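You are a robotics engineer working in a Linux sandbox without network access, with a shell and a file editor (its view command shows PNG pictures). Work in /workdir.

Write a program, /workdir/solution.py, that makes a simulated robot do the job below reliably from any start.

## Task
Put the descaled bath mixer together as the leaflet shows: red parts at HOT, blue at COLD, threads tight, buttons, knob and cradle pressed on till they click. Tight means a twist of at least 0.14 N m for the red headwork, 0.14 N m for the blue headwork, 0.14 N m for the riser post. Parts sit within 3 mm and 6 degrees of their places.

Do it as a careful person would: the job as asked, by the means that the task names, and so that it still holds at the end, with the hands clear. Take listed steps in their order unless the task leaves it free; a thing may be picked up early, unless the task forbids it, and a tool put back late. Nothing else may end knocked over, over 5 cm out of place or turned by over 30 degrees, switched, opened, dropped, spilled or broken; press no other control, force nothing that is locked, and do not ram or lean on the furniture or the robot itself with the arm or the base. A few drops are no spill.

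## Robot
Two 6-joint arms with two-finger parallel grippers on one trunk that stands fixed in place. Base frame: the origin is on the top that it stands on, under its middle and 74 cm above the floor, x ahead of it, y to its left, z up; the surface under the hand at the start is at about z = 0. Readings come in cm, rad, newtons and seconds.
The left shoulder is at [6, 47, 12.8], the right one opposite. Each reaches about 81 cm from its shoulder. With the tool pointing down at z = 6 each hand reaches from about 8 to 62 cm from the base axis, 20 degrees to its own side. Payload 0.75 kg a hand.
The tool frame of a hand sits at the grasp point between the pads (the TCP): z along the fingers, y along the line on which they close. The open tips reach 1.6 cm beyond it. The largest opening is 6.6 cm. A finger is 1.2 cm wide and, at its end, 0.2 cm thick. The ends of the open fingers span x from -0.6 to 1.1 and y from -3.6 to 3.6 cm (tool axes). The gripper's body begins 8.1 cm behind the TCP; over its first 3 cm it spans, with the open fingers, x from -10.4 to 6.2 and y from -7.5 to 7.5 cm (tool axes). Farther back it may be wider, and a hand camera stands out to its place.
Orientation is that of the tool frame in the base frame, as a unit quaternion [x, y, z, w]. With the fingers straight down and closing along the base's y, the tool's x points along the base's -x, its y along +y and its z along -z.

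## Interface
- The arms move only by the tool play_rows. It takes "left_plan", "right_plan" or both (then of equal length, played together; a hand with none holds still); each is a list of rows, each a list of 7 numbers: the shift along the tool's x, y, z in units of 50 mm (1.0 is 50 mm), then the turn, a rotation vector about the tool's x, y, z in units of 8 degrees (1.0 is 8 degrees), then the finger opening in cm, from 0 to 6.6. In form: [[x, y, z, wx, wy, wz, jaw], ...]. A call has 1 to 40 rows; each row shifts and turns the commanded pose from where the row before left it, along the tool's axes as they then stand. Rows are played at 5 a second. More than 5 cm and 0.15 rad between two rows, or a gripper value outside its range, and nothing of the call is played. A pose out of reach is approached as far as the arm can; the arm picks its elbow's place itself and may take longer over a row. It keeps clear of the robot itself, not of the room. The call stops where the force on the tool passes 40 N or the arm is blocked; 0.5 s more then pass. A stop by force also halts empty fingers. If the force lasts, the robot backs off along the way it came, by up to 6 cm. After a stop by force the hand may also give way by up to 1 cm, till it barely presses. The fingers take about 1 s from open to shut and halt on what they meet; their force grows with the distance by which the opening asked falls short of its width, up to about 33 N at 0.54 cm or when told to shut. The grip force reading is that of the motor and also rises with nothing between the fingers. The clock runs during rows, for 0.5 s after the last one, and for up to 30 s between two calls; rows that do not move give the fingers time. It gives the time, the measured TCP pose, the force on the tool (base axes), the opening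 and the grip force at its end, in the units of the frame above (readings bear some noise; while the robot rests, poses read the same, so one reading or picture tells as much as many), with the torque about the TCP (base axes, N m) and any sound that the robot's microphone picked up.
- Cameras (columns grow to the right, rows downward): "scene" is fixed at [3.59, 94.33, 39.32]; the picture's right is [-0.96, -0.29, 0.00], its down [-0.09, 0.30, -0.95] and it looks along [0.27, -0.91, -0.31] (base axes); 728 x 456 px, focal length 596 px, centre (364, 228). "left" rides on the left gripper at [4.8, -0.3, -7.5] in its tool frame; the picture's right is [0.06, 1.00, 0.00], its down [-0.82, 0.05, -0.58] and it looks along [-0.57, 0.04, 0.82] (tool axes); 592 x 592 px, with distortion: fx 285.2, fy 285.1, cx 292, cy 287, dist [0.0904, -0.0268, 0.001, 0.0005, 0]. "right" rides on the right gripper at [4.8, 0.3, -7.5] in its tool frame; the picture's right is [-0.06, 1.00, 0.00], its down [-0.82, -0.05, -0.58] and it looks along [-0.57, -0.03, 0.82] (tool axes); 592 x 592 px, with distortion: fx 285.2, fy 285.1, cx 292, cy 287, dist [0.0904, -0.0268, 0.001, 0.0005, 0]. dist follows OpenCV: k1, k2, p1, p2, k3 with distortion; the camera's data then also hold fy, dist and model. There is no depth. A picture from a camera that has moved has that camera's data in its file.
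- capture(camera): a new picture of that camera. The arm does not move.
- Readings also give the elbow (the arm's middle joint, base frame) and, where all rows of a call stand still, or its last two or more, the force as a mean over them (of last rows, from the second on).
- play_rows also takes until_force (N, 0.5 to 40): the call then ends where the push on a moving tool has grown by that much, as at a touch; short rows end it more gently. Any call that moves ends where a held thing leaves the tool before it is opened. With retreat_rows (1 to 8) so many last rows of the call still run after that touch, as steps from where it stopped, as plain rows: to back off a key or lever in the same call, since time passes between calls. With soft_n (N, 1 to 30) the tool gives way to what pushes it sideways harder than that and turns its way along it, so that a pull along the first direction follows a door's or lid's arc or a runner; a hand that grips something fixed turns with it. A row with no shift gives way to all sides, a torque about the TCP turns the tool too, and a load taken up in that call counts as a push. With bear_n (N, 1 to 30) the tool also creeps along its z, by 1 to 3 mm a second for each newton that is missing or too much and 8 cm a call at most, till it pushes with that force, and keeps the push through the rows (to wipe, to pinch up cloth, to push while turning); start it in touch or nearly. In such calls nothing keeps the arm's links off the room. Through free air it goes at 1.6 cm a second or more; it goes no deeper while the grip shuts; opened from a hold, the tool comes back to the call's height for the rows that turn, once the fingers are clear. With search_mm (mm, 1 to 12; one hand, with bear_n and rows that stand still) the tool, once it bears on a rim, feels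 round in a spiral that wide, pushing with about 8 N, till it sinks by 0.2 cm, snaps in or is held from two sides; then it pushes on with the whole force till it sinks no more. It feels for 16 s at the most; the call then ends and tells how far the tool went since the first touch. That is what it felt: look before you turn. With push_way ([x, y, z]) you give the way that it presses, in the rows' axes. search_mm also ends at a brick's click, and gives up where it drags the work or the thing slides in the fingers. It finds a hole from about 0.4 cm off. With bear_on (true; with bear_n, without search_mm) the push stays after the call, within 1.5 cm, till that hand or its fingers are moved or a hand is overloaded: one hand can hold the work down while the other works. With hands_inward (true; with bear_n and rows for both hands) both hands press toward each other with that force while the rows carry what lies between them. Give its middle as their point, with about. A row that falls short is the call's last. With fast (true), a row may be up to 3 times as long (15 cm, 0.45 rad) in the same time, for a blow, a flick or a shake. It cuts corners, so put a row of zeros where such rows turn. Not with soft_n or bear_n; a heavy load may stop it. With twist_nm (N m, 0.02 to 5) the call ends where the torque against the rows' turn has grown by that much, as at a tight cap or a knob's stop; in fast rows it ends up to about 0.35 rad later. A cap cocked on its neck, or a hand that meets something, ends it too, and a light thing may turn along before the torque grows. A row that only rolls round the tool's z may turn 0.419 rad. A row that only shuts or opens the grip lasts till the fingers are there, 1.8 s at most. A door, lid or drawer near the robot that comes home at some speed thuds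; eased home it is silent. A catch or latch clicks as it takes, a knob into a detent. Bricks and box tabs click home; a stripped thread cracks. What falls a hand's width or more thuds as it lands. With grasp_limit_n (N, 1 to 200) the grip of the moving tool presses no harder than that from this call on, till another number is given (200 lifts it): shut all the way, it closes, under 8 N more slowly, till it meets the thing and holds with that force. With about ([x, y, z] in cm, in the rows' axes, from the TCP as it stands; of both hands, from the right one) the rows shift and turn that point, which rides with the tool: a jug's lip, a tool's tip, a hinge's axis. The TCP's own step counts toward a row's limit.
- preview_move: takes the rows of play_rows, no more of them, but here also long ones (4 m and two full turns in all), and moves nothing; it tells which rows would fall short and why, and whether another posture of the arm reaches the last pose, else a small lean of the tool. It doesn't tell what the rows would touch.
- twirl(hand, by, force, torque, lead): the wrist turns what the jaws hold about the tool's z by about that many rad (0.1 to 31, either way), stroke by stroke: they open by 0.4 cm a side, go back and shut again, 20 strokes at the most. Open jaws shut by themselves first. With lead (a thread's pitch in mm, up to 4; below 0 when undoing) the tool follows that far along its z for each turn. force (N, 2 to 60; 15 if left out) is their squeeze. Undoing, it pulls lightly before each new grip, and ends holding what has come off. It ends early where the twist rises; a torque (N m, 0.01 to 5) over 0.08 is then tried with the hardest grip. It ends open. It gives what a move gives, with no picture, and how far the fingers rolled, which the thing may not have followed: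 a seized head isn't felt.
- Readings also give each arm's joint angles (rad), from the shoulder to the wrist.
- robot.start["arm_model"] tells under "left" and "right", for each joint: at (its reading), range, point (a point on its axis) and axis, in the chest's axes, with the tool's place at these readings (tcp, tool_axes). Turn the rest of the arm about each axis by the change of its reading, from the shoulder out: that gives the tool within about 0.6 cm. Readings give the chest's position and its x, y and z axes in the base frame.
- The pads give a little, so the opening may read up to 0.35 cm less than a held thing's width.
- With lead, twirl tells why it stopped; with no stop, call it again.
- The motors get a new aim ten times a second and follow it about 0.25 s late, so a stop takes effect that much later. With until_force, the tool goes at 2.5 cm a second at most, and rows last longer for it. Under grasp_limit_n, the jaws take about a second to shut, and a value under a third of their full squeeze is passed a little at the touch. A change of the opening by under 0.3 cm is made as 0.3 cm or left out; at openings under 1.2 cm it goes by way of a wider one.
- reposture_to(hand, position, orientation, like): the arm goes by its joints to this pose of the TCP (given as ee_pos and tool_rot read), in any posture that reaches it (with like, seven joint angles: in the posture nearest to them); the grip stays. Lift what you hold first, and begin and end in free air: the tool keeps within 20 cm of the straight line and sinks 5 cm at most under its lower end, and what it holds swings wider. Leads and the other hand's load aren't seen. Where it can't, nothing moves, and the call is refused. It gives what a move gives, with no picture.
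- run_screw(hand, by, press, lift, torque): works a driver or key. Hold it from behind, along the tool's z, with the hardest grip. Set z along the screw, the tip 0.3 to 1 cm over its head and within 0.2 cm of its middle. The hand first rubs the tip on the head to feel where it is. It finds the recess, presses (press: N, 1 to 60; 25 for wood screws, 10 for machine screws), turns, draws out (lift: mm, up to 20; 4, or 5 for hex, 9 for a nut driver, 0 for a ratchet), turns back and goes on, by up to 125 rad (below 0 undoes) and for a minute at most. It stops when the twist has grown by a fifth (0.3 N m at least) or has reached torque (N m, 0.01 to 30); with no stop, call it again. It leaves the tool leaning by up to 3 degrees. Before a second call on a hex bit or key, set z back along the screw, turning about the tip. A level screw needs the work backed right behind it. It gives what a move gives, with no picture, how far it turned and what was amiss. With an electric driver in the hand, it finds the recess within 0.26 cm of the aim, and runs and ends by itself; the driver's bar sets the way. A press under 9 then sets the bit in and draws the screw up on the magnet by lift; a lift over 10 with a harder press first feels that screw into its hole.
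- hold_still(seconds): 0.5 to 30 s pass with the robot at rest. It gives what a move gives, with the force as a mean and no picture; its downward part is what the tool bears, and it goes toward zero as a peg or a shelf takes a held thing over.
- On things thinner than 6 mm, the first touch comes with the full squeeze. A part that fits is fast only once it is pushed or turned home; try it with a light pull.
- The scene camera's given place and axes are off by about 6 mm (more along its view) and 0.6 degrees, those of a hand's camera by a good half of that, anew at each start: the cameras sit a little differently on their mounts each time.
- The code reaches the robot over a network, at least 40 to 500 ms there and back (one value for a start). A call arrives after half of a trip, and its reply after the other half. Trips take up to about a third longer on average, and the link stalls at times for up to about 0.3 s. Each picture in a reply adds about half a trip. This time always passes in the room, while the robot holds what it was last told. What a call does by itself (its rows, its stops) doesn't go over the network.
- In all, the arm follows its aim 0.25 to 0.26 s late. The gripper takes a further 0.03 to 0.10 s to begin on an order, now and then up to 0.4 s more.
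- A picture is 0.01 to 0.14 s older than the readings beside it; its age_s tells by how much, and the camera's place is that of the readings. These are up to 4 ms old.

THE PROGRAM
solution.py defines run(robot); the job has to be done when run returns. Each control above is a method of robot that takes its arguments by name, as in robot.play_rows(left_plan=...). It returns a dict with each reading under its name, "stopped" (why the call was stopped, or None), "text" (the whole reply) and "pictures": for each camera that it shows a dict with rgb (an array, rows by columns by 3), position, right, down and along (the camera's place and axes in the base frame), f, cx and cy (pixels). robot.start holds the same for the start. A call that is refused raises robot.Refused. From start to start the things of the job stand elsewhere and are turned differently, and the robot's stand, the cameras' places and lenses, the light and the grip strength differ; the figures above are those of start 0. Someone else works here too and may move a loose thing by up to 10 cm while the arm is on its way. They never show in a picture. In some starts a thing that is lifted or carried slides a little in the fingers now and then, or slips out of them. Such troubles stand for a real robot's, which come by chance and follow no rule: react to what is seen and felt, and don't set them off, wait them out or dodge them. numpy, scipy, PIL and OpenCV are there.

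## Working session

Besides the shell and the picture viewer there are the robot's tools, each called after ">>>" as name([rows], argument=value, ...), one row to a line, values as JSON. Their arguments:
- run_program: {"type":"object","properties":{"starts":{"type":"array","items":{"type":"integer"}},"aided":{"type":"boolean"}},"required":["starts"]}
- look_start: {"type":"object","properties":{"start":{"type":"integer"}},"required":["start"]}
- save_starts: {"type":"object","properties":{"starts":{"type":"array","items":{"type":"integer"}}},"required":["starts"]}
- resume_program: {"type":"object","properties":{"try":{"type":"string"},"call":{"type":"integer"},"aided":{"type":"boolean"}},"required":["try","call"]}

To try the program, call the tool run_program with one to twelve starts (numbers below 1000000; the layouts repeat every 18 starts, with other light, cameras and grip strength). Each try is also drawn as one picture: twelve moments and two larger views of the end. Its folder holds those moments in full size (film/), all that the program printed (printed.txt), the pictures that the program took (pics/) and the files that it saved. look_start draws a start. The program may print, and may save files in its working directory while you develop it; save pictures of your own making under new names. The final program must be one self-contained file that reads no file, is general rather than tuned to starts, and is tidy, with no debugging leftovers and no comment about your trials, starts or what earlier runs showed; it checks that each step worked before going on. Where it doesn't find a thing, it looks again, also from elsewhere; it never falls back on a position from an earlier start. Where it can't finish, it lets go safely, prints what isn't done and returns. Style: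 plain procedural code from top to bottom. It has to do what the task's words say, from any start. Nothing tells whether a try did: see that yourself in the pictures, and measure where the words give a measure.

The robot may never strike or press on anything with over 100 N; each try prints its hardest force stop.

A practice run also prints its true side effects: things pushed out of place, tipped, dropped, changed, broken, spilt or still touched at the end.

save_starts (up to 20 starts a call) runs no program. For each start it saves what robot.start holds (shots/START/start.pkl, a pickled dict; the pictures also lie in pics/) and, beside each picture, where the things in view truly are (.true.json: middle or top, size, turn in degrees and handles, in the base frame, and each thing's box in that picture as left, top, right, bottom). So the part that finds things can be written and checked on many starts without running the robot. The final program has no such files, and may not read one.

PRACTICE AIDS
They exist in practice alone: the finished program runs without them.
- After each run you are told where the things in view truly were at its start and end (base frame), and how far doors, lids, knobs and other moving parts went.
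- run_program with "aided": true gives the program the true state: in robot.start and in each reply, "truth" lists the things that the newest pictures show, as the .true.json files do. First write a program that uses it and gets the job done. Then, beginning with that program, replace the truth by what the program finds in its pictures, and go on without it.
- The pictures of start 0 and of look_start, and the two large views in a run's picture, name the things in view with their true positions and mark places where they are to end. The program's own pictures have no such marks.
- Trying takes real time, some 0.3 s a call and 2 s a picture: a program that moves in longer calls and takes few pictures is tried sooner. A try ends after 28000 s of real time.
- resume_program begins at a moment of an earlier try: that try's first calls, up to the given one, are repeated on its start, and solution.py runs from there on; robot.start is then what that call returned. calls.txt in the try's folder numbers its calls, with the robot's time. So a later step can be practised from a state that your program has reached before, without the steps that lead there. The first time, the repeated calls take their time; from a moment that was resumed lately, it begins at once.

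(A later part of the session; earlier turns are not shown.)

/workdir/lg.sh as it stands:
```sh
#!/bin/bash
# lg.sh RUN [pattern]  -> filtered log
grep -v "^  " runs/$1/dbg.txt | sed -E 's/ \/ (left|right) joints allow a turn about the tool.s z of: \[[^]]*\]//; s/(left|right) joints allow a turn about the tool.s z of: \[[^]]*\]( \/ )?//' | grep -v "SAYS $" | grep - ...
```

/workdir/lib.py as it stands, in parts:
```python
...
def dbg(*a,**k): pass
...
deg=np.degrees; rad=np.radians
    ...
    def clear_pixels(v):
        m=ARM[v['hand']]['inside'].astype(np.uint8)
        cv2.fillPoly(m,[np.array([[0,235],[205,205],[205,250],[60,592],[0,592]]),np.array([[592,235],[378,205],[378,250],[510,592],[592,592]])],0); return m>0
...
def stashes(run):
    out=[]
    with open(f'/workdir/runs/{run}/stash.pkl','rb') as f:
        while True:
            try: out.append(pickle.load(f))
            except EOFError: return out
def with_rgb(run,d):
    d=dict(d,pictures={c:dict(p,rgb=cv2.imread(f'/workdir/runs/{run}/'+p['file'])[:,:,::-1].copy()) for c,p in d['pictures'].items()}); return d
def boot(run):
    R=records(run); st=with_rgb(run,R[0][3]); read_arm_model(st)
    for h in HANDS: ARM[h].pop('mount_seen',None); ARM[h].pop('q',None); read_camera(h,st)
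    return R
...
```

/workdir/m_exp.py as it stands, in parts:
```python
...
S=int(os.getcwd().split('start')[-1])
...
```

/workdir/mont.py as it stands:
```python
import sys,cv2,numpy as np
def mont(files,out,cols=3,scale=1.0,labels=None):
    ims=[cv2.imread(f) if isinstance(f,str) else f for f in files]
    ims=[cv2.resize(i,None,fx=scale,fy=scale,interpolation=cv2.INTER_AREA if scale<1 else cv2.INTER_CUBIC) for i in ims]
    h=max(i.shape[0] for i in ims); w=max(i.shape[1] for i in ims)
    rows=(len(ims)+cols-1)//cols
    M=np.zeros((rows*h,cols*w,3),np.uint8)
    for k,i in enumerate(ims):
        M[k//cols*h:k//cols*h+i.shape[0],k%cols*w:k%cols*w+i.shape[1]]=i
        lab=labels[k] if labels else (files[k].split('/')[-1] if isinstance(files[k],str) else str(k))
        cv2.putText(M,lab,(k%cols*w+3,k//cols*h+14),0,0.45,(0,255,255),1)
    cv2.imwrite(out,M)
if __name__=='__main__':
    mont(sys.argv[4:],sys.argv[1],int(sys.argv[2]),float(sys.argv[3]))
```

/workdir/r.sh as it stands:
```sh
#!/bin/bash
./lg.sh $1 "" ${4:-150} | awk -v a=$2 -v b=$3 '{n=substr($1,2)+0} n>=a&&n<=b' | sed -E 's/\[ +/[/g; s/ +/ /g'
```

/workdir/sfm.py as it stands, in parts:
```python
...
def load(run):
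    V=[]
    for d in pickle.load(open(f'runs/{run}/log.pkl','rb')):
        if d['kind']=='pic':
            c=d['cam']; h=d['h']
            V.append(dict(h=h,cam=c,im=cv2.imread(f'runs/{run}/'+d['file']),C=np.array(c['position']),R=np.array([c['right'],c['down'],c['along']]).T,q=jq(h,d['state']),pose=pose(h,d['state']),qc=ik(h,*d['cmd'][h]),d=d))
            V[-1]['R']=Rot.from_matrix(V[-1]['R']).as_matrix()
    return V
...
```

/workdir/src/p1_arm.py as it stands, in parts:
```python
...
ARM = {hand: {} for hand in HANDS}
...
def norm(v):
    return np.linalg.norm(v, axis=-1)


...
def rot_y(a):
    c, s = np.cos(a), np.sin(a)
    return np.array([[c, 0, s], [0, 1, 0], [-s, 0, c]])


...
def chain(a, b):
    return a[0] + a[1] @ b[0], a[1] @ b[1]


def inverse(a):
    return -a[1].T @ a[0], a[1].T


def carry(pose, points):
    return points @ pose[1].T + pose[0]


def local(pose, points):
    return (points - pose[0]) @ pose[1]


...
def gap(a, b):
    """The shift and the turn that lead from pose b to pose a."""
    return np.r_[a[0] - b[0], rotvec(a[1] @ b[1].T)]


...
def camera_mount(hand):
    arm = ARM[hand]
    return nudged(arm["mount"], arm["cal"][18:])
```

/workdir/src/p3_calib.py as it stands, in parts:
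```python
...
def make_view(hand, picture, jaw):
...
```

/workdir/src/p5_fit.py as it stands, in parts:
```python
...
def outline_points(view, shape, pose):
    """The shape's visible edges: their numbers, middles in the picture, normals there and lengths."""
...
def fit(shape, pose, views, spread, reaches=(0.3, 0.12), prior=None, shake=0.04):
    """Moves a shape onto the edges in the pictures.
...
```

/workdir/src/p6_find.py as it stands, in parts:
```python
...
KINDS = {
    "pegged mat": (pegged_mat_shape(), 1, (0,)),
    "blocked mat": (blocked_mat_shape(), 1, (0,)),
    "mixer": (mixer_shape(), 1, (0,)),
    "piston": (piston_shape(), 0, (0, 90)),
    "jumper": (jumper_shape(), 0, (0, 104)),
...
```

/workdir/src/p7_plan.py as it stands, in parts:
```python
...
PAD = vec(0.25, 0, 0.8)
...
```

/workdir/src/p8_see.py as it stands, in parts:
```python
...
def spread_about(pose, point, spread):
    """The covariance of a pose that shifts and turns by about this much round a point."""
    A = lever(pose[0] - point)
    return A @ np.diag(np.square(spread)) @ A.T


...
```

```bash
cd /workdir && cat > t_b3.py <<'E'
from lib import *
import re
for r in sorted(glob.glob('runs/01[345]_*')):
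    run=r[5:]; L=open(r+'/dbg.txt').read(); m=re.search(r'\[(\d+) \S+ PLAN handset',L)
    if not m: continue
    n=int(m.group(1)); out=[]; was=False
    for k,kind,d in stashes(run):
        if k>n:
            M=[p for a,p in d['things'] if a=='mixer'][0]
            if d['held']=='handset' and not was:
                y=d['grip'][1][:,1]; y=y*np.sign(y[1]); out.append('turn %.0f'%deg(np.arctan2(y[2],y[1])))
            if was and not d['held']:
                x=re.search(r'\[%d \S+ part handset \[(.*?)\]'%k,L); g=np.array(x.group(1).split(),float); out.append('-> %.1f'%(g[3:]@M[1][:,0]))
            was=d['held']=='handset'
    t=re.findall(r'TRUE seated handset \[ *\S+ +(\S+).*?\] tilt (\d+)',L); s=re.findall(r'opening (\S+)',L[m.start():]); a=re.findall(r'at part (\[.*?\])',L[m.start():])
    print(run,out,t,s)
E
python3 t_b3.py
```

```text
013_start16 ['turn -10', '-> 0.8'] [('0.08', '4')] ['2.11']
013_start19 ['turn -0', '-> 0.2'] [('-0.02', '1')] ['2.11']
013_start24 ['turn -10', '-> 0.1'] [('-0.02', '1')] ['2.11']
013_start28 ['turn 10', '-> 3.0'] [('0.03', '2')] ['2.12']
013_start44 ['turn 20', '-> -5.8', 'turn -0', '-> -3.1'] [('-0.02', '7'), ('-0.02', '3')] ['2.11', '2.13']
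014_start29 ['turn 0', '-> 0.5'] [('0.', '1')] ['2.1']
014_start36 ['turn -0', '-> -1.1'] [('0.02', '1')] ['2.11']
014_start39 ['turn -10', '-> 1.5'] [('0.12', '8')] ['2.11']
014_start41 ['turn -0', '-> 0.3'] [('0.12', '9')] ['2.11']
014_start45 ['turn 0', '-> -1.6'] [('0.04', '4')] ['2.13']
014_start48 ['turn -10', '-> 4.2', 'turn -10', '-> 0.3'] [('0.09', '7'), ('0.1', '1')] ['2.13', '2.13']
015_start108 ['turn 0', '-> 0.4'] [] ['2.11']
015_start109 ['turn -0', '-> 5.9', 'turn -0', '-> -1.4'] [] ['2.11', '2.11']
015_start110 ['turn -10', '-> -7.1', 'turn 0', '-> -1.6'] [] ['2.11', '2.09']
015_start111 ['turn -10', '-> 1.4'] [] ['2.12']
015_start113 ['turn -0', '-> 4.9', 'turn 10', '-> -1.1'] [] ['2.09', '2.12']
015_start114 ['turn -10', '-> -1.5'] [] ['2.11']
015_start116 ['turn 20'] [] ['2.11']
015_start117 ['turn 0', '-> -3.8'] [] ['2.13']
015_start118 ['turn 10', '-> 1.8'] [] ['2.13']
015_start119 ['turn 0', '-> -3.1'] [] ['2.1']
```

```bash
cd /workdir && ./lg.sh 015_start117 "PLAN knob|DONE 10|REPLAN" ; ./r.sh 015_start117 395 430 120 | grep -v mixer; echo ...; ./r.sh 015_start117 606 650 120 | grep -v "mixer\|held"; ls runs/015_start117/s040*
```

```text
[396 890s] PLAN knob 1.93 knob direct left (0, 0, 40) [31.92 17.46  1.1 ]
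[454 986s] REPLAN 0.743 True
[505 1055s] REPLAN 2.27 True
[554 1122s] REPLAN 2.3 True
[606 1194s] REPLAN 3.71 True
[650 1258s] DONE 10 None
[396 890s] part handle [0.08 -0.17 0.66 -0.14 0.26 -1.56] [0.65 1. 1. ]
[396 890s] seat? [0.02 0.01 0.07] [0.3 -1.42]
[396 890s] DONE 9 None
[396 890s] PLAN knob 1.93 knob direct left (0, 0, 40) [31.92 17.46 1.1 ]
[399 905s] part knob [-1. 2.51 0.24 1.77 0.3 0.07] [0.65 1. 1. ]
[401 909s] at part [0.2 -0.13 1.22] [0.1 -0.6 1.5]
[402 910s] opening 2.01
[405 921s] held [0.39 -0.04 -2.05 0.17 -3.68 -0.28] [0.63 1. 1. ]
[406 923s] bring 1.90 [-1.07 -1.52 1.71] [0.8 -6.6 -1.1]
[407 923s] held [-0.36 -0.91 -2.28 0.67 -4.23 4. ] [0.54 1. 1. ]
[408 926s] bring 1.35 [2.4 -0.62 3.91] [-0.1 -2.6 6.9]
[409 927s] bring 1.35 [2.31 -0.53 3.8 ] [-0.2 4.4 8.4]
[410 929s] bring 0.55 [2.44 -0.4 11.94] [0.6 -0.9 21.9]
[411 930s] bring 2.14 [-2.4 2.27 -4.6 ] [-0.3 -0.7 -0.8]
[412 930s] held [1.12 0.53 0.3 -0.29 3.48 -3.33] [0.58 1. 1. ]
[413 932s] bring 2.09 [1.17 0.55 -2.75] [0.1 0.6 -0.4]
[414 933s] bring 2.09 [-1.14 -0.03 -2.46] [0.4 -1.1 -1.7]
[415 935s] bring 1.29 [-0.05 -0.94 5.65] [-2.6 -0.5 9.3]
[416 936s] bring 2.26 [-1.17 0.48 -2.25] [-0.7 5.9 -0.5]
[417 936s] held [0.03 -0.44 -0.85 0.23 -1.49 2.24] [0.56 1. 1. ]
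[418 938s] bring 2.21 [0.24 0.05 1.28] [1.1 -6.5 -0.9]
[419 940s] bring 1.41 [1.96 -0.85 4.41] [-0.9 -0.8 6.6]
[420 941s] bring 2.25 [-0.25 -1.14 0.05] [-1.3 0.3 -2.8]
[421 941s] held [0.83 0.44 -0.04 -0.11 1.91 -2.72] [0.69 1. 1. ]
[422 943s] bring 2.20 [0.3 -0.16 1.38] [0.6 -7.4 -0.9]
[423 945s] bring 1.40 [0.43 0.76 5.42] [-1.1 0.4 7.6]
[424 946s] bring 2.34 [-0.08 1.39 -1.03] [0.3 0.4 -2.3]
[425 946s] held [0.17 0.12 -0.23 0.01 -0.01 -0.58] [0.61 0.92 1. ]
[426 948s] bring 2.29 [2.06 0.21 -0.29] [-1.1 5.8 0.8]
[427 950s] bring 2.29 [-0.29 -0.18 0.09] [0.7 -1. -2.4]
[428 951s] bring 1.49 [-0.29 -0.11 4.69] [-0.6 0.8 5.4]
[429 953s] bring 0.89 [0.02 -1.25 10.65] [-3.8 0.3 15.4]
[430 954s] bring 2.36 [-1.37 -0.89 0.06] [-1. 6.2 -1.1]
...
[606 1194s] REPLAN 3.71 True
[609 1200s] bring 1.90 [-11.75 -5.83 4.59] [-6.4 -7.5 1.5]
[611 1202s] bring 1.35 [-2.24 -3.88 4.79] [-8.4 -3.9 9.2]
[612 1203s] bring 1.35 [3.26 -1.63 3.44] [-4.1 -7.9 10.7]
[613 1205s] bring 0.55 [13.66 5.12 2.47] [3.2 -5.5 10. ]
[614 1207s] bring 1.20 [8.83 10.86 -12.58] [0.2 -6.8 -1.3]
[616 1209s] bring 1.15 [5.17 2.73 0.9 ] [3.2 0.8 -1.9]
[617 1210s] bring 1.15 [4.22 1.72 2.08] [4.2 7.6 1.6]
[618 1212s] bring 0.35 [4.74 0.92 8.79] [5.1 3.5 11.2]
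[619 1214s] bring 1.63 [-2.38 -1.68 -0.54] [2.5 0.5 -1.7]
[621 1216s] bring 1.58 [1.38 -0.21 2.01] [4.7 -3.3 0.6]
[622 1217s] bring 1.58 [1.43 -0.29 2.14] [6.4 -4.9 0.6]
[623 1219s] bring 0.78 [2.69 -0.3 6.85] [5.1 4.8 10.2]
[624 1220s] bring 1.86 [-1.27 0.46 -3.13] [2.9 0.7 -1.3]
[626 1222s] bring 1.81 [-0.02 -0.15 1.21] [1.3 6.3 1.9]
[627 1224s] bring 1.01 [1.74 -0.62 7.95] [2.8 0.8 8.7]
[628 1225s] bring 2.21 [-4.57 -0.86 -1.2 ] [-0.1 1. -2.8]
[630 1227s] bring 2.16 [-1.56 -1.12 1.24] [-0.1 -6.9 0.1]
[631 1229s] bring 2.16 [-1.55 -0.56 0.95] [-1.1 7.3 2.1]
[632 1230s] bring 1.36 [-0.24 -0.56 8.57] [-6. 3.1 18.1]
[633 1232s] bring 2.61 [1.32 -0.52 -0.31] [-0.6 0.6 -2.6]
[635 1236s] bring 2.56 [0.15 1.52 -5.23] [-2.5 5. -0.9]
[636 1237s] bring 2.56 [-1.65 -0.54 3.6 ] [1.8 -3.4 -0.9]
[637 1239s] bring 1.76 [2.13 0.4 0.26] [-0.7 -1.5 2.1]
[638 1240s] bring 1.07 [1.1 -0.76 0.89] [0.9 -0.6 1.2]
[639 1242s] bring 0.39 [1.82 -1.47 4.87] [-0.4 -1.7 14.9]
[640 1243s] bring 1.27 [0.06 0.33 -2.29] [-1.4 5.5 -1.7]
[642 1245s] bring 1.22 [2.24 0.12 1.9 ] [3.4 -5.8 0. ]
[643 1246s] bring 1.22 [0.35 -0.07 0.43] [3.2 -6.2 -0.7]
[644 1248s] bring 0.42 [0.53 0.41 2.17] [0. -0.6 2. ]
[645 1250s] bring -0.30 [0.53 -0.29 4.01] [0.6 1. 12.6]
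[646 1252s] HEARD snap
[646 1252s] push 12 [-0.11 0.26 -1.14] [4. -4.6 9. ]
[650 1258s] part knob [-0.16 0.2 -0.07 0.88 -1.64 -0.45] [0.61 1. 1. ]
[650 1258s] seat? [-0.02 -0.01 -0.01] [1.87 -0. ]
[650 1258s] DONE 10 None
[650 1258s] PLAN red button 0.0641 red button direct left (1, 0, 0) [20.65 26.78 1.5 ]
runs/015_start117/s0405_held.jpg
runs/015_start117/s0405_mixer.jpg
runs/015_start117/s0407_held.jpg
runs/015_start117/s0407_mixer.jpg
```

```bash
cd /workdir && ./lg.sh 015_start108 "PLAN riser|DONE 15|REPLAN" ; ./r.sh 015_start108 485 520 120 | grep -v mixer; echo ...; ./r.sh 015_start108 598 625 120 | grep -v "mixer\|held"; ls runs/015_start108/s049*
```

```text
[486 993s] PLAN riser 0.688 riser direct right (0, 0, -20) [ 32.36 -19.95   6.15]
[542 1062s] REPLAN 0.957 True
[599 1123s] REPLAN 2.32 True
[700 1269s] DONE 15 None
[485 993s] part blue button [-0.21 0.36 -0.47 1.31 0.48 -0. ] [0.67 1. 1. ]
[485 993s] seat? [-0.03 -0.02 -0.05] [1.4 0. ]
[485 993s] DONE 13 None
[486 993s] part handle [-0.04 0.24 0.61 2.94 0.5 -0.03] [0.68 1. 1. ]
[486 993s] seat? [-0.02 -0.01 0.06] [3. -0.7]
[486 993s] DONE 14 None
[486 993s] PLAN riser 0.688 riser direct right (0, 0, -20) [32.36 -19.95 6.15]
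[488 1004s] part riser [4.17 0.73 0.73 0.04 -2.12 4.32] [0.61 0.84 1. ]
[490 1007s] at part [-0.07 0.04 0.22] [0.5 1.3 1.8]
[491 1009s] opening 1.44
[494 1015s] held [-1.24 0.12 -0.44 -0.19 -1.05 0.03] [0.56 1. 1. ]
[495 1017s] bring 2.60 [-0.13 0.4 -3.26] [5.2 8.3 0.8]
[496 1017s] held [0.84 -0.09 -0.33 -0.19 0.67 -0.79] [0.56 1. 1. ]
[497 1018s] bring 1.10 [0.97 0.03 1.21] [5.2 8. 0.7]
[498 1019s] bring 1.10 [-0.25 0.13 0.72] [6.3 8.2 0.9]
[499 1021s] bring 0.30 [2.37 3.47 5.38] [4.1 5.4 12.7]
[500 1022s] bring 1.24 [-1.14 -0.85 -2.21] [-3. -4.5 -3.1]
[501 1022s] held [-0.31 -0.09 0.07 -0.37 -0.29 -1.24] [0.57 1. 1. ]
[502 1023s] bring 1.19 [1.48 0.35 0.41] [4.8 6.2 -0.7]
[503 1024s] bring 1.19 [0.71 -0.09 1.3 ] [5.4 7. 0.2]
[504 1025s] bring 0.39 [1.85 2.13 4.42] [0.3 0.1 9.3]
[505 1026s] bring 1.23 [-1.93 -0.28 -1.8 ] [-4.6 -6. -4. ]
[506 1026s] held [-0.53 0.07 0.24 -0.4 -0.38 -0.91] [0.57 1. 1. ]
[507 1028s] bring 1.18 [-0.27 0.55 -0.09] [3.5 6.6 -1.1]
[508 1029s] bring 0.38 [0.59 0.64 5.04] [4.9 7.7 1. ]
[509 1030s] bring -0.30 [3.04 4.12 10.95] [2.5 4.2 13.9]
[510 1032s] bring 1.19 [-0.8 0.31 0.85] [-4.4 -6.6 -3.8]
[511 1032s] held [-0.11 0.06 0.06 -0.21 -0.1 -0.46] [0.58 1. 1. ]
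[512 1033s] bring 1.14 [1.37 -0.22 0.85] [5.3 7.4 0.3]
[513 1034s] bring 1.14 [1.02 0.07 0.82] [2.8 5. -0.9]
[514 1035s] bring 0.34 [0.49 1.04 5.2 ] [6.2 7.7 1.9]
[515 1037s] bring -0.30 [2.72 3.41 10.86] [-0.3 -1.4 13.7]
[516 1038s] bring 1.19 [-2.91 0.14 -2.96] [-4.6 -7.1 -3.1]
[517 1038s] held [0.11 -0.06 -0. -0.22 -0.03 -0.89] [0.58 1. 1. ]
[518 1039s] bring 1.14 [0.37 0.57 2.12] [5.7 8.2 0.4]
[519 1040s] bring 1.14 [0.68 -0.17 1.19] [5.3 6.5 0.2]
[520 1041s] bring 0.34 [1.95 2.02 4.52] [2.3 2.9 8.1]
...
[598 1121s] SETBACK the riser does not go onto its seat
[599 1123s] REPLAN 2.32 True
[602 1127s] bring 2.60 [0.32 0.48 2.58] [5.6 9. 1.7]
[604 1129s] bring 1.10 [0.01 0.51 -0.12] [6. 9.7 0.7]
[605 1130s] bring 0.30 [0.49 0.77 5.47] [5.6 8. 2.8]
[606 1132s] bring -0.30 [2.22 3.35 10.87] [2.4 5.1 15.5]
[607 1133s] bring 1.19 [-1.48 -1.4 -1.09] [-6. -7.5 -3.8]
[609 1134s] bring 1.14 [1.24 0.78 0.64] [4.4 6.1 -1.5]
[610 1135s] bring 1.14 [0.6 1.11 0.52] [3.7 5.9 -0.4]
[611 1136s] bring 0.34 [0.26 0.75 4.86] [6.1 9.4 1.5]
[612 1138s] bring -0.30 [1.87 3.1 10.74] [0. 0.7 12. ]
[613 1139s] bring 1.17 [-0.82 -1.71 -1.79] [-0.9 -1.1 -1.5]
[615 1140s] bring 1.12 [-0.59 0.89 1.52] [5.2 8.8 0.6]
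[616 1141s] bring 1.12 [0.47 -0.79 1.11] [-3.3 -5.8 -2.1]
[617 1143s] bring 0.32 [0.62 0.76 4.99] [1.3 -0.1 3. ]
[618 1144s] bring -0.30 [1.54 2.6 11.18] [4.4 7.1 5.4]
[619 1145s] bring 1.22 [-0.32 0.92 -2. ] [-4.9 -7.7 -4.3]
[621 1147s] bring 1.17 [1.67 -0.38 1.5 ] [5.6 8.8 0.3]
[622 1148s] bring 1.17 [0.65 -0.14 1.2 ] [2.8 4.2 -0.6]
[623 1149s] bring 0.37 [0.07 1.24 4.3 ] [5.6 8.8 3. ]
[624 1151s] bring -0.30 [2.24 3.62 10.61] [4.4 5.1 15. ]
[625 1152s] bring 1.16 [-1.77 -0.98 -1.87] [-4.8 -8.1 -3.9]
runs/015_start108/s0494_held.jpg
runs/015_start108/s0494_mixer.jpg
runs/015_start108/s0496_held.jpg
runs/015_start108/s0496_mixer.jpg
```

```bash
cd /workdir && R=runs/015_start117; Q=runs/015_start108; python3 mont.py v/a.png 4 1 $R/s0399_part.jpg $R/s0405_held.jpg $R/s0407_held.jpg $R/s0407_mixer.jpg $R/s0421_held.jpg $R/s0425_held.jpg $R/s0641_held.jpg $R/s0641_mixer.jpg $Q/s0488_part.jpg $Q/s0494_held.jpg $Q/s0506_held.jpg $Q/s0506_mixer.jpg; ./r.sh 015_start108 625 660 120 | grep -v "mixer"
```

```text
[625 1152s] bring 1.16 [-1.77 -0.98 -1.87] [-4.8 -8.1 -3.9]
[626 1152s] held [-0.06 -0.06 0.04 -0.02 -0.08 -0.47] [0.62 1. 1. ]
[627 1153s] bring 1.11 [0.2 1.37 -0.09] [5.1 8.3 0.6]
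[628 1154s] bring 1.11 [0.78 -0.54 0.08] [5.2 8.7 0.7]
[629 1155s] bring 0.31 [0.32 0.05 4.92] [5.5 7.8 1.7]
[630 1157s] bring -0.30 [2.45 3.18 10.62] [3.3 5.4 14.2]
[631 1158s] bring 1.16 [-1.44 -0.57 -0.94] [-4.5 -7.3 -3. ]
[632 1158s] held [-0.21 0.06 -0. -0.17 -0.45 -0.48] [0.63 1. 1. ]
[633 1159s] bring 1.11 [0.33 0.52 0.74] [6.2 9. -0.1]
[634 1160s] bring 0.31 [0.45 1.13 5. ] [6.3 8.7 3.1]
[635 1162s] bring -0.30 [2.81 3.93 10.38] [-0.5 -0.5 10.1]
[636 1163s] bring 1.14 [-1.16 0.12 -0.54] [-5. -8.1 -4.5]
[637 1163s] held [0.04 -0.07 -0.01 -0.04 -0.05 -0.52] [0.63 1. 1. ]
[638 1164s] bring 1.09 [-0.39 0.39 1.7 ] [5.1 9.3 1.9]
[639 1166s] bring 0.29 [1.52 0.9 5.22] [5. 9. 3.]
[640 1167s] bring -0.30 [1.92 2.48 5.32] [0.4 0.7 6.9]
[644 1172s] part riser [0.3 0.1 0.32 0.31 -0.15 -2.12] [0.67 1. 1. ]
[644 1172s] seat? [-0.01 0.03 0.03] [0.34 -0. ]
[644 1172s] SCREW left 1.05 [-2.62 2.88]
[647 1184s] part riser [-0.08 0.03 0.2 -0.1 0.05 -2.52] [0.69 1. 1. ]
[653 1192s] stroke [0.25 0.29 1.37] 1.29 -0.00755 [3.8 -5.6 -0.6]
[655 1197s] rolled True 4.88 [-0.8 -0.05 0.41] 1.29 0.0591 [0.1 -2.6 -11.8]
```

View /workdir/v/a.png

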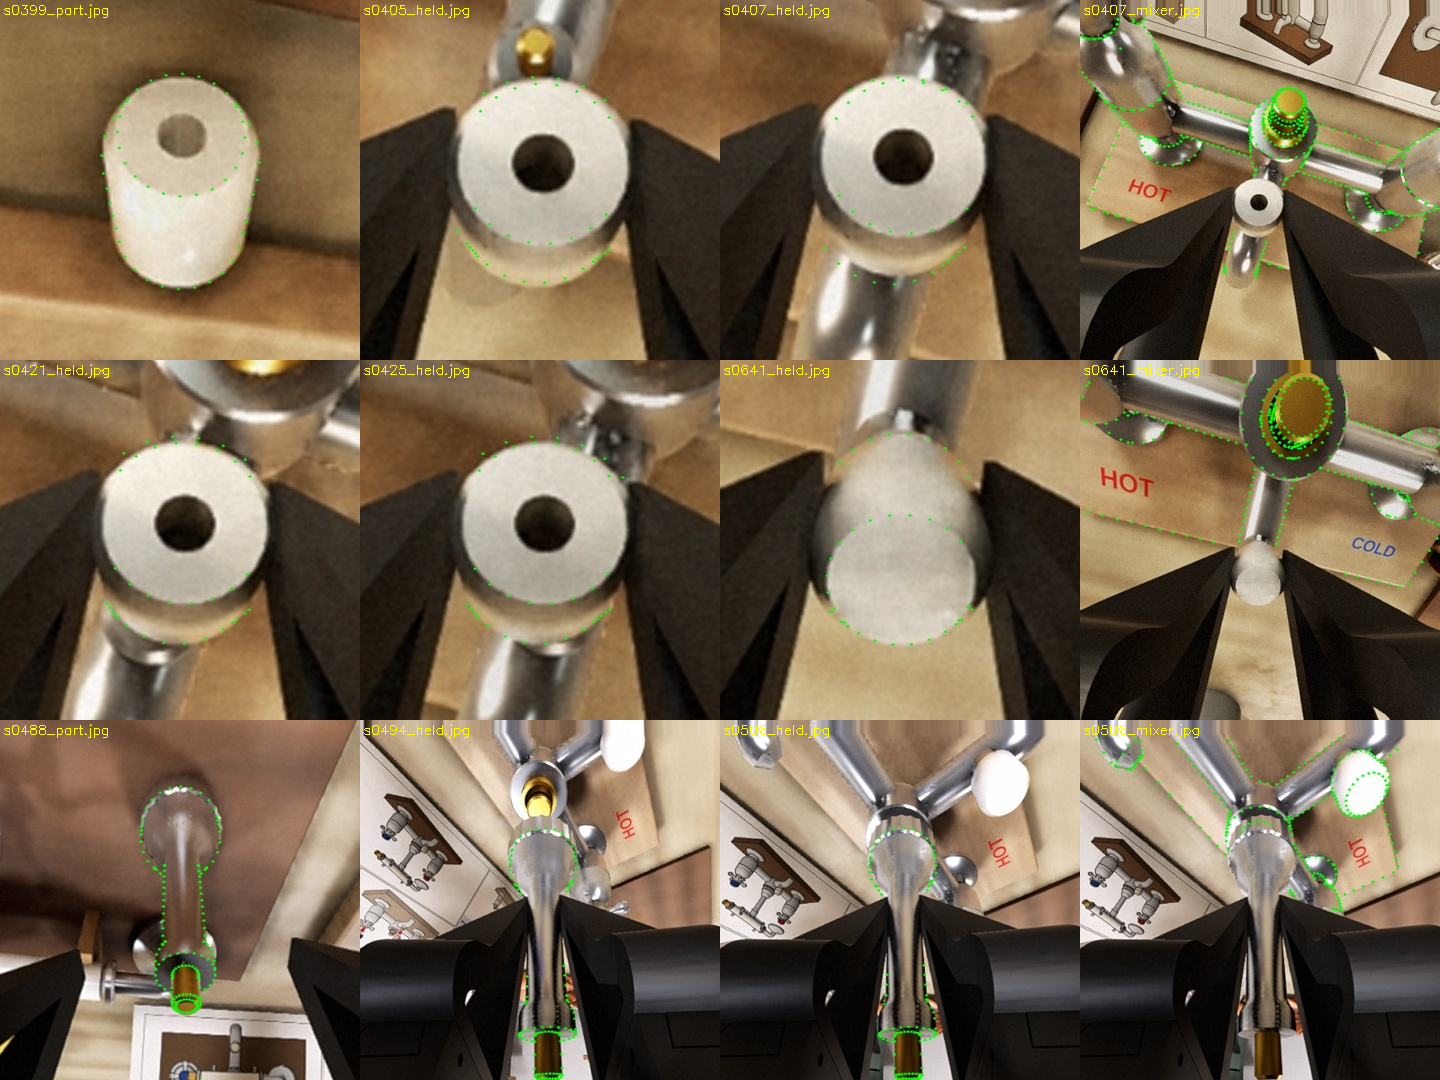

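```bash
cd /workdir && sed -n '/^def tipped_poses/,/^def settle/p' src/p6_find.py; sed -n '/^def find(/,/^def level_world/p' src/p6_find.py; sed -n '/^def resting_turns/,/^def tipped_poses/p' src/p6_find.py
cat > t_held0.py <<'E'
"""collect held looks -> held.pkl (light: file names only)"""
from lib import *
import re
out=[]
for r in sorted(glob.glob('runs/01[2345]_*')):
    run=r[5:]; L=open(r+'/dbg.txt').read(); S=[(n,k) for n,kind,k in stashes(run) if kind=='view']; seq=[]
    for i,(n,k) in enumerate(S):
        if k['held'] and re.search(r'\[%d \S+ held'%n,L): seq.append((n,k['grip'],S[i+1][1]['grip'] if i+1<len(S) and S[i+1][1]['hand']==k['hand'] else None)); kind=k['held']
        elif not k['held'] and seq: out.append((run,kind,seq)); seq=[]
    if seq: out.append((run,kind,seq))
pickle.dump(out,open('held.pkl','wb'))
import collections
print(collections.Counter((k.split()[-1],min(len(s),6)) for r,k,s in out).most_common())
E
python3 t_held0.py
```

```text
def tipped_poses(thing):
    """The poses in which a thing that is at the edge of a mat may lean off it."""
    middle, ring = middle_of(thing), np.c_[circle(24), np.zeros(24)]
    slope = ground_height(middle + 2.5 * ring) @ ring
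    turns = [rot(tilt * np.cross(unit(slope), UP)) @ levelled(thing["pose"][1]) for tilt in (0.3, 0.5)]
    return [(np.r_[middle[:2], z] + resting_origin(thing["shape"], R), R) for R in turns for z in (0, 0.4)
            if norm(slope) > 1 and thing["kind"] not in SLABS]


def best_views(thing, views, count):
    """The pictures that show the most of a thing."""
    points = points_of(thing)[::9]
    worth = []
    for view in views:
        pixels, depth = project(view, local(view["camera"], points))
        worth.append(pick(clear_pixels(view), pixels).mean() ** 2 / norm(points.mean(0) - view["camera"][0]))
    return [views[k] for k in np.argsort(worth)[::-1][:count] if worth[k] > 0.1 * max(worth)]


def colour_match(thing, views):
    """How far the pixels that a thing would cover have its colours."""
    shape = thing["shape"]
    stuff, worth = shape["stuff"], telling(shape, thing["pose"][1])
    quads, seen = [np.zeros(0, int)], [np.zeros(0)]
    for view in views:
        image, _, depths = draw(view, shape, thing["pose"])
        image = (image * clear_pixels(view) * (depths[image] < view.get("depth", 1e3) + 0.3))[::2, ::2]
        quads.append(image[image > 0] - 1)
        seen.append(chances(view)[image > 0, stuff[quads[-1]]] / 255)
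    quads = np.concatenate(quads)
    counts = np.bincount(stuff[quads], worth[quads], BORE + 1)
    means = np.bincount(stuff[quads], worth[quads] * np.concatenate(seen), BORE + 1) / (counts + 1e-9)
    vague = np.isin(np.arange(BORE + 1), (CHROME, BLACK))
    doubt = np.maximum(1 - means / np.where(vague, 0.4, 0.55), 0) * counts / (counts + np.where(vague, 60, 15))
    return np.prod(1 - np.where(np.arange(BORE + 1) == BLACK, 0.3, 0.8) * doubt)


def settle(thing, views, spread, reaches, count=6):
def find(kinds, views, low, high, least=0.42):
    """Looks for one thing of each kind listed and adds those found to THINGS; gives the kinds not found."""
    wanted, guesses = list(kinds), []

    def accept(thing, match):
        taken = any(overlap(thing, other) for other in THINGS)
        dbg("guess", thing["kind"], middle_of(thing), thing["match"], np.array(thing["detail"]), taken, level=3)  #DEV
        if thing["kind"] in wanted and thing["match"] > match and not taken:
            wanted.remove(thing["kind"])
            THINGS.append(settle(thing, views, [0.3] * 3 + [0.15] * 3, (0.2, 0.1), 10))

    for places, sure in ((2, 0.6), (5, 0.58), (20, 0.55)):
        if not wanted:
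            break
        views = [behind(view, [thing for thing in THINGS if thing["kind"] in KINDS]) for view in views]
        volume, plane = gather_evidence(views, low, high)
        for kind in sorted(set(wanted), key=lambda kind: (-KINDS[kind][0]["areas"].sum(), kind)):
            tilt = 0.02 if kind in SLABS else 0.25
            manner = views, [0.6] * 3 + [tilt, tilt, 0.2], (0.7, 0.35, 0.15), 5
            for _, poses in zip(range(places + wanted.count(kind)), likely_poses(kind, volume, plane)):
                best = likeliest(settle(new_thing(kind, pose), *manner) for pose in poses)
                if best["match"] > 0.3:
                    raised = [shifted(pose, 0.5 * UP) for pose in poses if best["match"] < sure]
                    best = likeliest([best] + [settle(new_thing(kind, pose), *manner) for pose in tipped_poses(best) + raised])
                guesses.append(best)
                accept(best, sure)
                if kind not in wanted:
                    break
    for thing in sorted(guesses, key=lambda thing: -thing["match"]):
        accept(thing, least)
    return wanted


def level_world(views):
def resting_turns(kind):
    shape, repeats, tilts = KINDS[kind]
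    turns = []
    for tilt in tilts:
        R = rot_x(np.radians(tilt))
        span = 2 * np.pi if tilt % 180 else 2 * np.pi / repeats if repeats else 0
        step = min(0.5, 1.5 / np.ptp(shape["centres"] @ R.T, axis=0)[:2].max())
        yaws = np.arange(-0.7, 0.7, step) if "mat" in kind else np.linspace(0, span, int(span / step) + 1, endpoint=False)
        turns += [rot_z(yaw) @ R for yaw in yaws]
    return np.array(turns)


def likely_poses(kind, volume, plane):
    """Yields, place after place, the poses at which the evidence looks most like this kind of thing."""
    shape = KINDS[kind][0]
    stuffs = [s for s in set(shape["stuff"]) if s not in (WOOD, BORE)]
    levels = 8 + int(shape["centres"][:, 2].max() / CELL)
    signs = cv2.blur(np.float32(volume[:levels, :, :, stuffs].sum(-1).max(0)), (3, 3))
    floor = ground_height(plane)
    known = [thing for thing in THINGS if "mat" not in thing["kind"]]
    if known and kind not in SLABS:
        signs *= solid(known).query(plane + UP * (floor[..., None] + 1), distance_upper_bound=1)[0] > 0.6
    xs, ys = np.nonzero(signs > 50)
    levels = np.int32(floor[xs, ys] / CELL + 0.5)
    turns, steps = resting_turns(kind), np.array(volume.strides)
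    templates = [template(shape, R) for R in turns]
    scores = np.zeros((len(turns), len(xs)))
    for k, (_, cells) in enumerate(templates):
        seen = volume.take((np.c_[levels, xs, ys] @ steps[:3])[:, None] + cells @ steps, mode="clip")
        groups = np.float32(cells[:, 3:] == np.unique(cells[:, 3]))
        scores[k] = np.exp(np.log(seen @ groups / groups.sum(0) / 255 + 0.02) @ groups.mean(0))
    ways = turns[:, :, [2, 0] if KINDS[kind][1] in (1, 2) else [2]]
    while len(xs) and scores.max() > 0:
        best, n = scores.max(), scores.max(0).argmax()
        near = np.hypot(xs - xs[n], ys - ys[n]) * CELL < 2
        here, poses = scores * near, []
        while len(poses) < 5 and here.max() > 0.7 * best:
            k, n = np.unravel_index(here.argmax(), here.shape)
            poses.append((plane[xs[n], ys[n]] + UP * levels[n] * CELL + templates[k][0], turns[k]))
            dbg("likely", kind, poses[-1][0], turns[k][:, 2], here[k, n], level=3)  #DEV
            here[(ways * ways[k]).sum(1).min(1) > 0.95] = 0
            here[abs(turns[:, 2, 2] - turns[k, 2, 2]) < 0.01] *= 0.95
        scores[:, near] = 0
        yield poses


def tipped_poses(thing):
[(('jumper', 2), 50), (('shroud', 2), 47), (('headwork', 2), 44), (('handle', 2), 42), (('button', 2), 33), (('riser', 2), 28), (('handle', 1), 28), (('cradle', 1), 28), (('handset', 2), 25), (('cradle', 2), 17), (('knob', 2), 17), (('piston', 2), 15), (('button', 3), 11), (('cradle', 3), 11), (('jumper', 1), 10), (('headwork', 3), 8), (('handle', 3), 8), (('piston', 3), 7), (('button', 6), 3), (('jumper', 3), 3), (('headwork', 4), 3), (('riser', 3), 3), (('button', 4), 3), (('knob', 3), 3), (('riser', 6), 3), (('handle', 4), 2), (('shroud', 3), 2), (('knob', 4), 1), (('button', 5), 1), (('piston', 5), 1),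 (('cradle', 4), 1), (('jumper', 4), 1), (('handle', 5), 1), (('shroud', 4), 1), (('headwork', 1), 1), (('handset', 1), 1), (('knob', 6), 1), (('piston', 4), 1), (('riser', 4), 1)]
```

```bash
cd /workdir && cat > t_held1.py <<'E'
from lib import *
E=pickle.load(open('held.pkl','rb')); part=int(sys.argv[1]); runs=sorted({e[0] for e in E})[part::2]; out=[]
for run in runs:
    R={r[0]:r for r in boot(run)}; S={n:k for n,kind,k in stashes(run)}
    for _,kind,seq in [e for e in E if e[0]==run and len(e[2])>1]:
        res=[]
        for n,g,g2 in seq[:2]:
            k=S[n]; h=k['hand']; ARM[h]['cal']=k['cal'][h]; ARM[h]['play']=k['play']
            v=make_view(h,with_rgb(run,R[n][3])['pictures'][h],k['jaw']); inside=dict(v,clear=clear_pixels(v),camera=camera_mount(h))
            pose=inverse(seq[0][1]); sh=KINDS[kind][0]; a=min(0.2,0.3/norm(carry(pose,sh['centres'])-PAD).max()); H={}
            for si,shift in enumerate(((0,0,0),(.3,0,0),(-.3,0,0),(0,0,.35),(0,0,-.35))):
                for t in (0,-1,1,-2,2):
                    slid=chain((PAD+shift-rot_y(t*a)@PAD,rot_y(t*a)),pose)
                    p,e=fit(sh,slid,[inside],spread_about(slid,PAD,(0.12,0.03,0.1,0.015,0.06,0.05)),(0.36,0.15,0.08) if (si,t)==(0,0) else (0.25,0.12,0.08))
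                    H[si,t]=(p,e,(np.minimum(outline_points(inside,sh,p)[3],8)/8).sum())
            res.append(H)
        out.append((run,kind,seq,res))
pickle.dump(out,open(f'held_{part}.pkl','wb'))
E
time (python3 t_held1.py 0 & python3 t_held1.py 1; wait)
```

```text
real	1m52.672s
user	3m31.696s
sys	0m0.809s
```

```bash
cd /workdir && cat > t_held2.py <<'E'
from lib import *
import collections
D=sum([pickle.load(open(f'held_{k}.pkl','rb')) for k in (0,1)],[])
def foot(p,q):
    d=p[0]-q[0]; d=d-q[1][:,2]*(d@q[1][:,2]); return norm(d)
def choose(H,nom,pen,keys,lam=0):
    def sc(k):
        g=gap(H[k][0],nom); c=carry(H[k][0],local(nom,PAD))-PAD
        return H[k][1]-pen*(k!=(0,0))-lam*(norm(c)/0.3+abs(g[4])/0.1)
    return max([k for k in H if keys(k)],key=sc)
rules={'single':(9,lambda k:True,0),'turn.03':(.03,lambda k:k[0]==0,0),'turn.05':(.05,lambda k:k[0]==0,0),'cross.03':(.03,lambda k:0 in k,0),'all.03':(.03,lambda k:True,0),'all lam.015':(.01,lambda k:True,.015),'cross lam.015':(.01,lambda k:0 in k,.015),'cross lam.025':(.01,lambda k:0 in k,.025)}
for name,(pen,keys,lam) in rules.items():
    inc=collections.Counter(); harm=collections.Counter(); bad=collections.Counter()
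    for run,kind,seq,res in D:
        nom=inverse(seq[0][1]); P=[H[choose(H,nom,pen,keys,lam)][0] for H in res]; k=kind.split()[-1]
        if foot(*P)>0.15: inc[k]+=1
        fin=inverse(seq[-1][2] or seq[-1][1])
        for p in P:
            if foot(p,fin)>0.2: (harm if len(seq)==2 else bad)[k]+=1
    print(name,'| inconsistent',sum(inc.values()),dict(inc),'| off(ok runs)',sum(harm.values()),dict(harm),'| off(pecked)',sum(bad.values()),dict(bad))
for run,kind,seq,res in D:
    if len(seq)>3:
        nom=inverse(seq[0][1]); s=''
        for H in res:
            k=choose(H,nom,.01,lambda k:True,.01); s+=' | %.2f %.0fdeg -> %s %.2f %.0fdeg d%.2f'%(H[0,0][1],deg(gap(H[0,0][0],nom)[4]),k,H[k][1],deg(gap(H[k][0],nom)[4]),foot(H[k][0],H[0,0][0]))
        print(run,seq[0][0],kind,len(seq),s)
E
python3 t_held2.py
```

```text
single | inconsistent 8 {'riser': 4, 'jumper': 2, 'handset': 1, 'button': 1} | off(ok runs) 8 {'riser': 1, 'jumper': 1, 'headwork': 3, 'handset': 3} | off(pecked) 22 {'handle': 5, 'button': 5, 'riser': 7, 'piston': 2, 'jumper': 1, 'knob': 2}
turn.03 | inconsistent 8 {'jumper': 5, 'riser': 1, 'button': 1, 'knob': 1} | off(ok runs) 15 {'jumper': 6, 'headwork': 5, 'handset': 4} | off(pecked) 22 {'jumper': 1, 'handle': 5, 'button': 5, 'riser': 7, 'headwork': 1, 'piston': 2, 'knob': 1}
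turn.05 | inconsistent 10 {'headwork': 2, 'riser': 2, 'jumper': 4, 'button': 1, 'knob': 1} | off(ok runs) 11 {'jumper': 3, 'handset': 4, 'headwork': 4} | off(pecked) 22 {'handle': 5, 'button': 5, 'riser': 7, 'headwork': 1, 'piston': 2, 'jumper': 1, 'knob': 1}
cross.03 | inconsistent 8 {'jumper': 3, 'button': 2, 'riser': 2, 'knob': 1} | off(ok runs) 17 {'jumper': 3, 'headwork': 6, 'button': 2, 'handset': 5, 'riser': 1} | off(pecked) 22 {'handle': 5, 'button': 5, 'riser': 8, 'headwork': 1, 'piston': 2, 'knob': 1}
all.03 | inconsistent 9 {'jumper': 2, 'button': 4, 'headwork': 1, 'riser': 1, 'knob': 1} | off(ok runs) 11 {'jumper': 2, 'button': 2, 'handset': 4, 'headwork': 3} | off(pecked) 20 {'handle': 5, 'button': 5, 'riser': 6, 'headwork': 1, 'piston': 2, 'knob': 1}
all lam.015 | inconsistent 15 {'shroud': 2, 'knob': 3, 'handset': 2, 'button': 3, 'jumper': 2, 'headwork': 1, 'riser': 2} | off(ok runs) 11 {'button': 2, 'jumper': 2, 'headwork': 3, 'handset': 4} | off(pecked) 22 {'handle': 5, 'button': 5, 'riser': 8, 'headwork': 1, 'piston': 2, 'knob': 1}
cross lam.015 | inconsistent 10 {'handset': 2, 'button': 2, 'jumper': 2, 'cradle': 1, 'riser': 2, 'knob': 1} | off(ok runs) 16 {'headwork': 6, 'button': 2, 'handset': 6, 'jumper': 2} | off(pecked) 22 {'handle': 4, 'button': 6, 'riser': 8, 'headwork': 1, 'piston': 2, 'knob': 1}
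cross lam.025 | inconsistent 6 {'handset': 1, 'button': 1, 'riser': 2, 'jumper': 1, 'knob': 1} | off(ok runs) 15 {'headwork': 6, 'button': 2, 'handset': 6, 'jumper': 1} | off(pecked) 20 {'handle': 4, 'button': 5, 'riser': 7, 'headwork': 1, 'piston': 2, 'knob': 1}
013_start15 459 knob 4  | 0.65 1deg -> (2, 0) 0.67 1deg d0.07 | 0.62 1deg -> (1, 0) 0.64 1deg d0.07
013_start15 504 red button 5  | 0.73 7deg -> (4, -1) 0.75 7deg d0.11 | 0.74 8deg -> (0, 0) 0.74 8deg d0.00
013_start17 630 cradle 4  | 0.66 0deg -> (0, 1) 0.67 0deg d0.00 | 0.66 0deg -> (0, 0) 0.66 0deg d0.00
013_start20 122 jumper 4  | 0.75 -4deg -> (0, 0) 0.75 -4deg d0.00 | 0.69 -1deg -> (3, -1) 0.74 -6deg d0.13
013_start24 314 handle 5  | 0.64 -2deg -> (0, 0) 0.64 -2deg d0.00 | 0.62 -2deg -> (0, 0) 0.62 -2deg d0.00
013_start28 172 red headwork 4  | 0.60 -1deg -> (0, 0) 0.60 -1deg d0.00 | 0.59 -1deg -> (0, 0) 0.59 -1deg d0.00
015_start108 464 blue button 4  | 0.72 3deg -> (0, 0) 0.72 3deg d0.00 | 0.70 3deg -> (4, 1) 0.73 3deg d0.02
015_start108 494 riser 30  | 0.56 -1deg -> (1, -1) 0.66 2deg d0.61 | 0.57 -0deg -> (1, 0) 0.71 2deg d0.53
015_start112 428 red button 78  | 0.62 -9deg -> (0, 2) 0.76 29deg d0.36 | 0.60 -10deg -> (0, 2) 0.75 29deg d0.37
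013_start16 67 piston 5  | 0.77 8deg -> (0, 0) 0.77 8deg d0.00 | 0.78 8deg -> (0, 0) 0.78 8deg d0.00
013_start16 402 handle 4  | 0.54 3deg -> (3, 1) 0.57 4deg d0.03 | 0.53 3deg -> (3, -2) 0.57 3deg d0.03
013_start16 497 blue button 6  | 0.73 1deg -> (0, 0) 0.73 1deg d0.00 | 0.74 1deg -> (0, 0) 0.74 1deg d0.00
013_start19 111 red headwork 4  | 0.67 -0deg -> (4, 1) 0.69 -0deg d0.14 | 0.68 -0deg -> (0, 2) 0.70 -0deg d0.01
013_start25 376 red button 4  | 0.75 1deg -> (0, 0) 0.75 1deg d0.00 | 0.74 1deg -> (2, 2) 0.76 1deg d0.04
013_start44 200 red headwork 4  | 0.69 -0deg -> (0, 0) 0.69 -0deg d0.00 | 0.68 -0deg -> (0, 0) 0.68 -0deg d0.00
014_start36 119 shroud 4  | 0.65 0deg -> (0, 0) 0.65 0deg d0.00 | 0.68 -0deg -> (3, 1) 0.70 0deg d0.14
014_start48 192 riser 6  | 0.52 7deg -> (4, 0) 0.57 3deg d0.81 | 0.68 3deg -> (0, 0) 0.68 3deg d0.00
014_start48 244 riser 7  | 0.43 5deg -> (4, 2) 0.51 4deg d0.30 | 0.49 7deg -> (3, 2) 0.54 10deg d0.08
015_start109 482 blue button 8  | 0.74 -1deg -> (0, 0) 0.74 -1deg d0.00 | 0.73 -3deg -> (2, 1) 0.74 -2deg d0.01
015_start111 390 handle 4  | 0.60 2deg -> (0, 0) 0.60 2deg d0.00 | 0.63 2deg -> (3, 0) 0.65 2deg d0.06
015_start117 405 knob 52  | 0.63 -4deg -> (2, 0) 0.66 -4deg d0.02 | 0.54 -4deg -> (1, 1) 0.62 10deg d0.50
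015_start117 686 blue button 4  | 0.75 -1deg -> (0, 0) 0.75 -1deg d0.00 | 0.75 1deg -> (0, 0) 0.75 1deg d0.00
015_start119 85 piston 4  | 0.74 -0deg -> (1, 0) 0.75 -0deg d0.06 | 0.76 0deg -> (1, 0) 0.77 0deg d0.07
015_start119 459 riser 4  | 0.68 -1deg -> (0, 0) 0.68 -1deg d0.00 | 0.68 -1deg -> (0, 0) 0.68 -1deg d0.00
```

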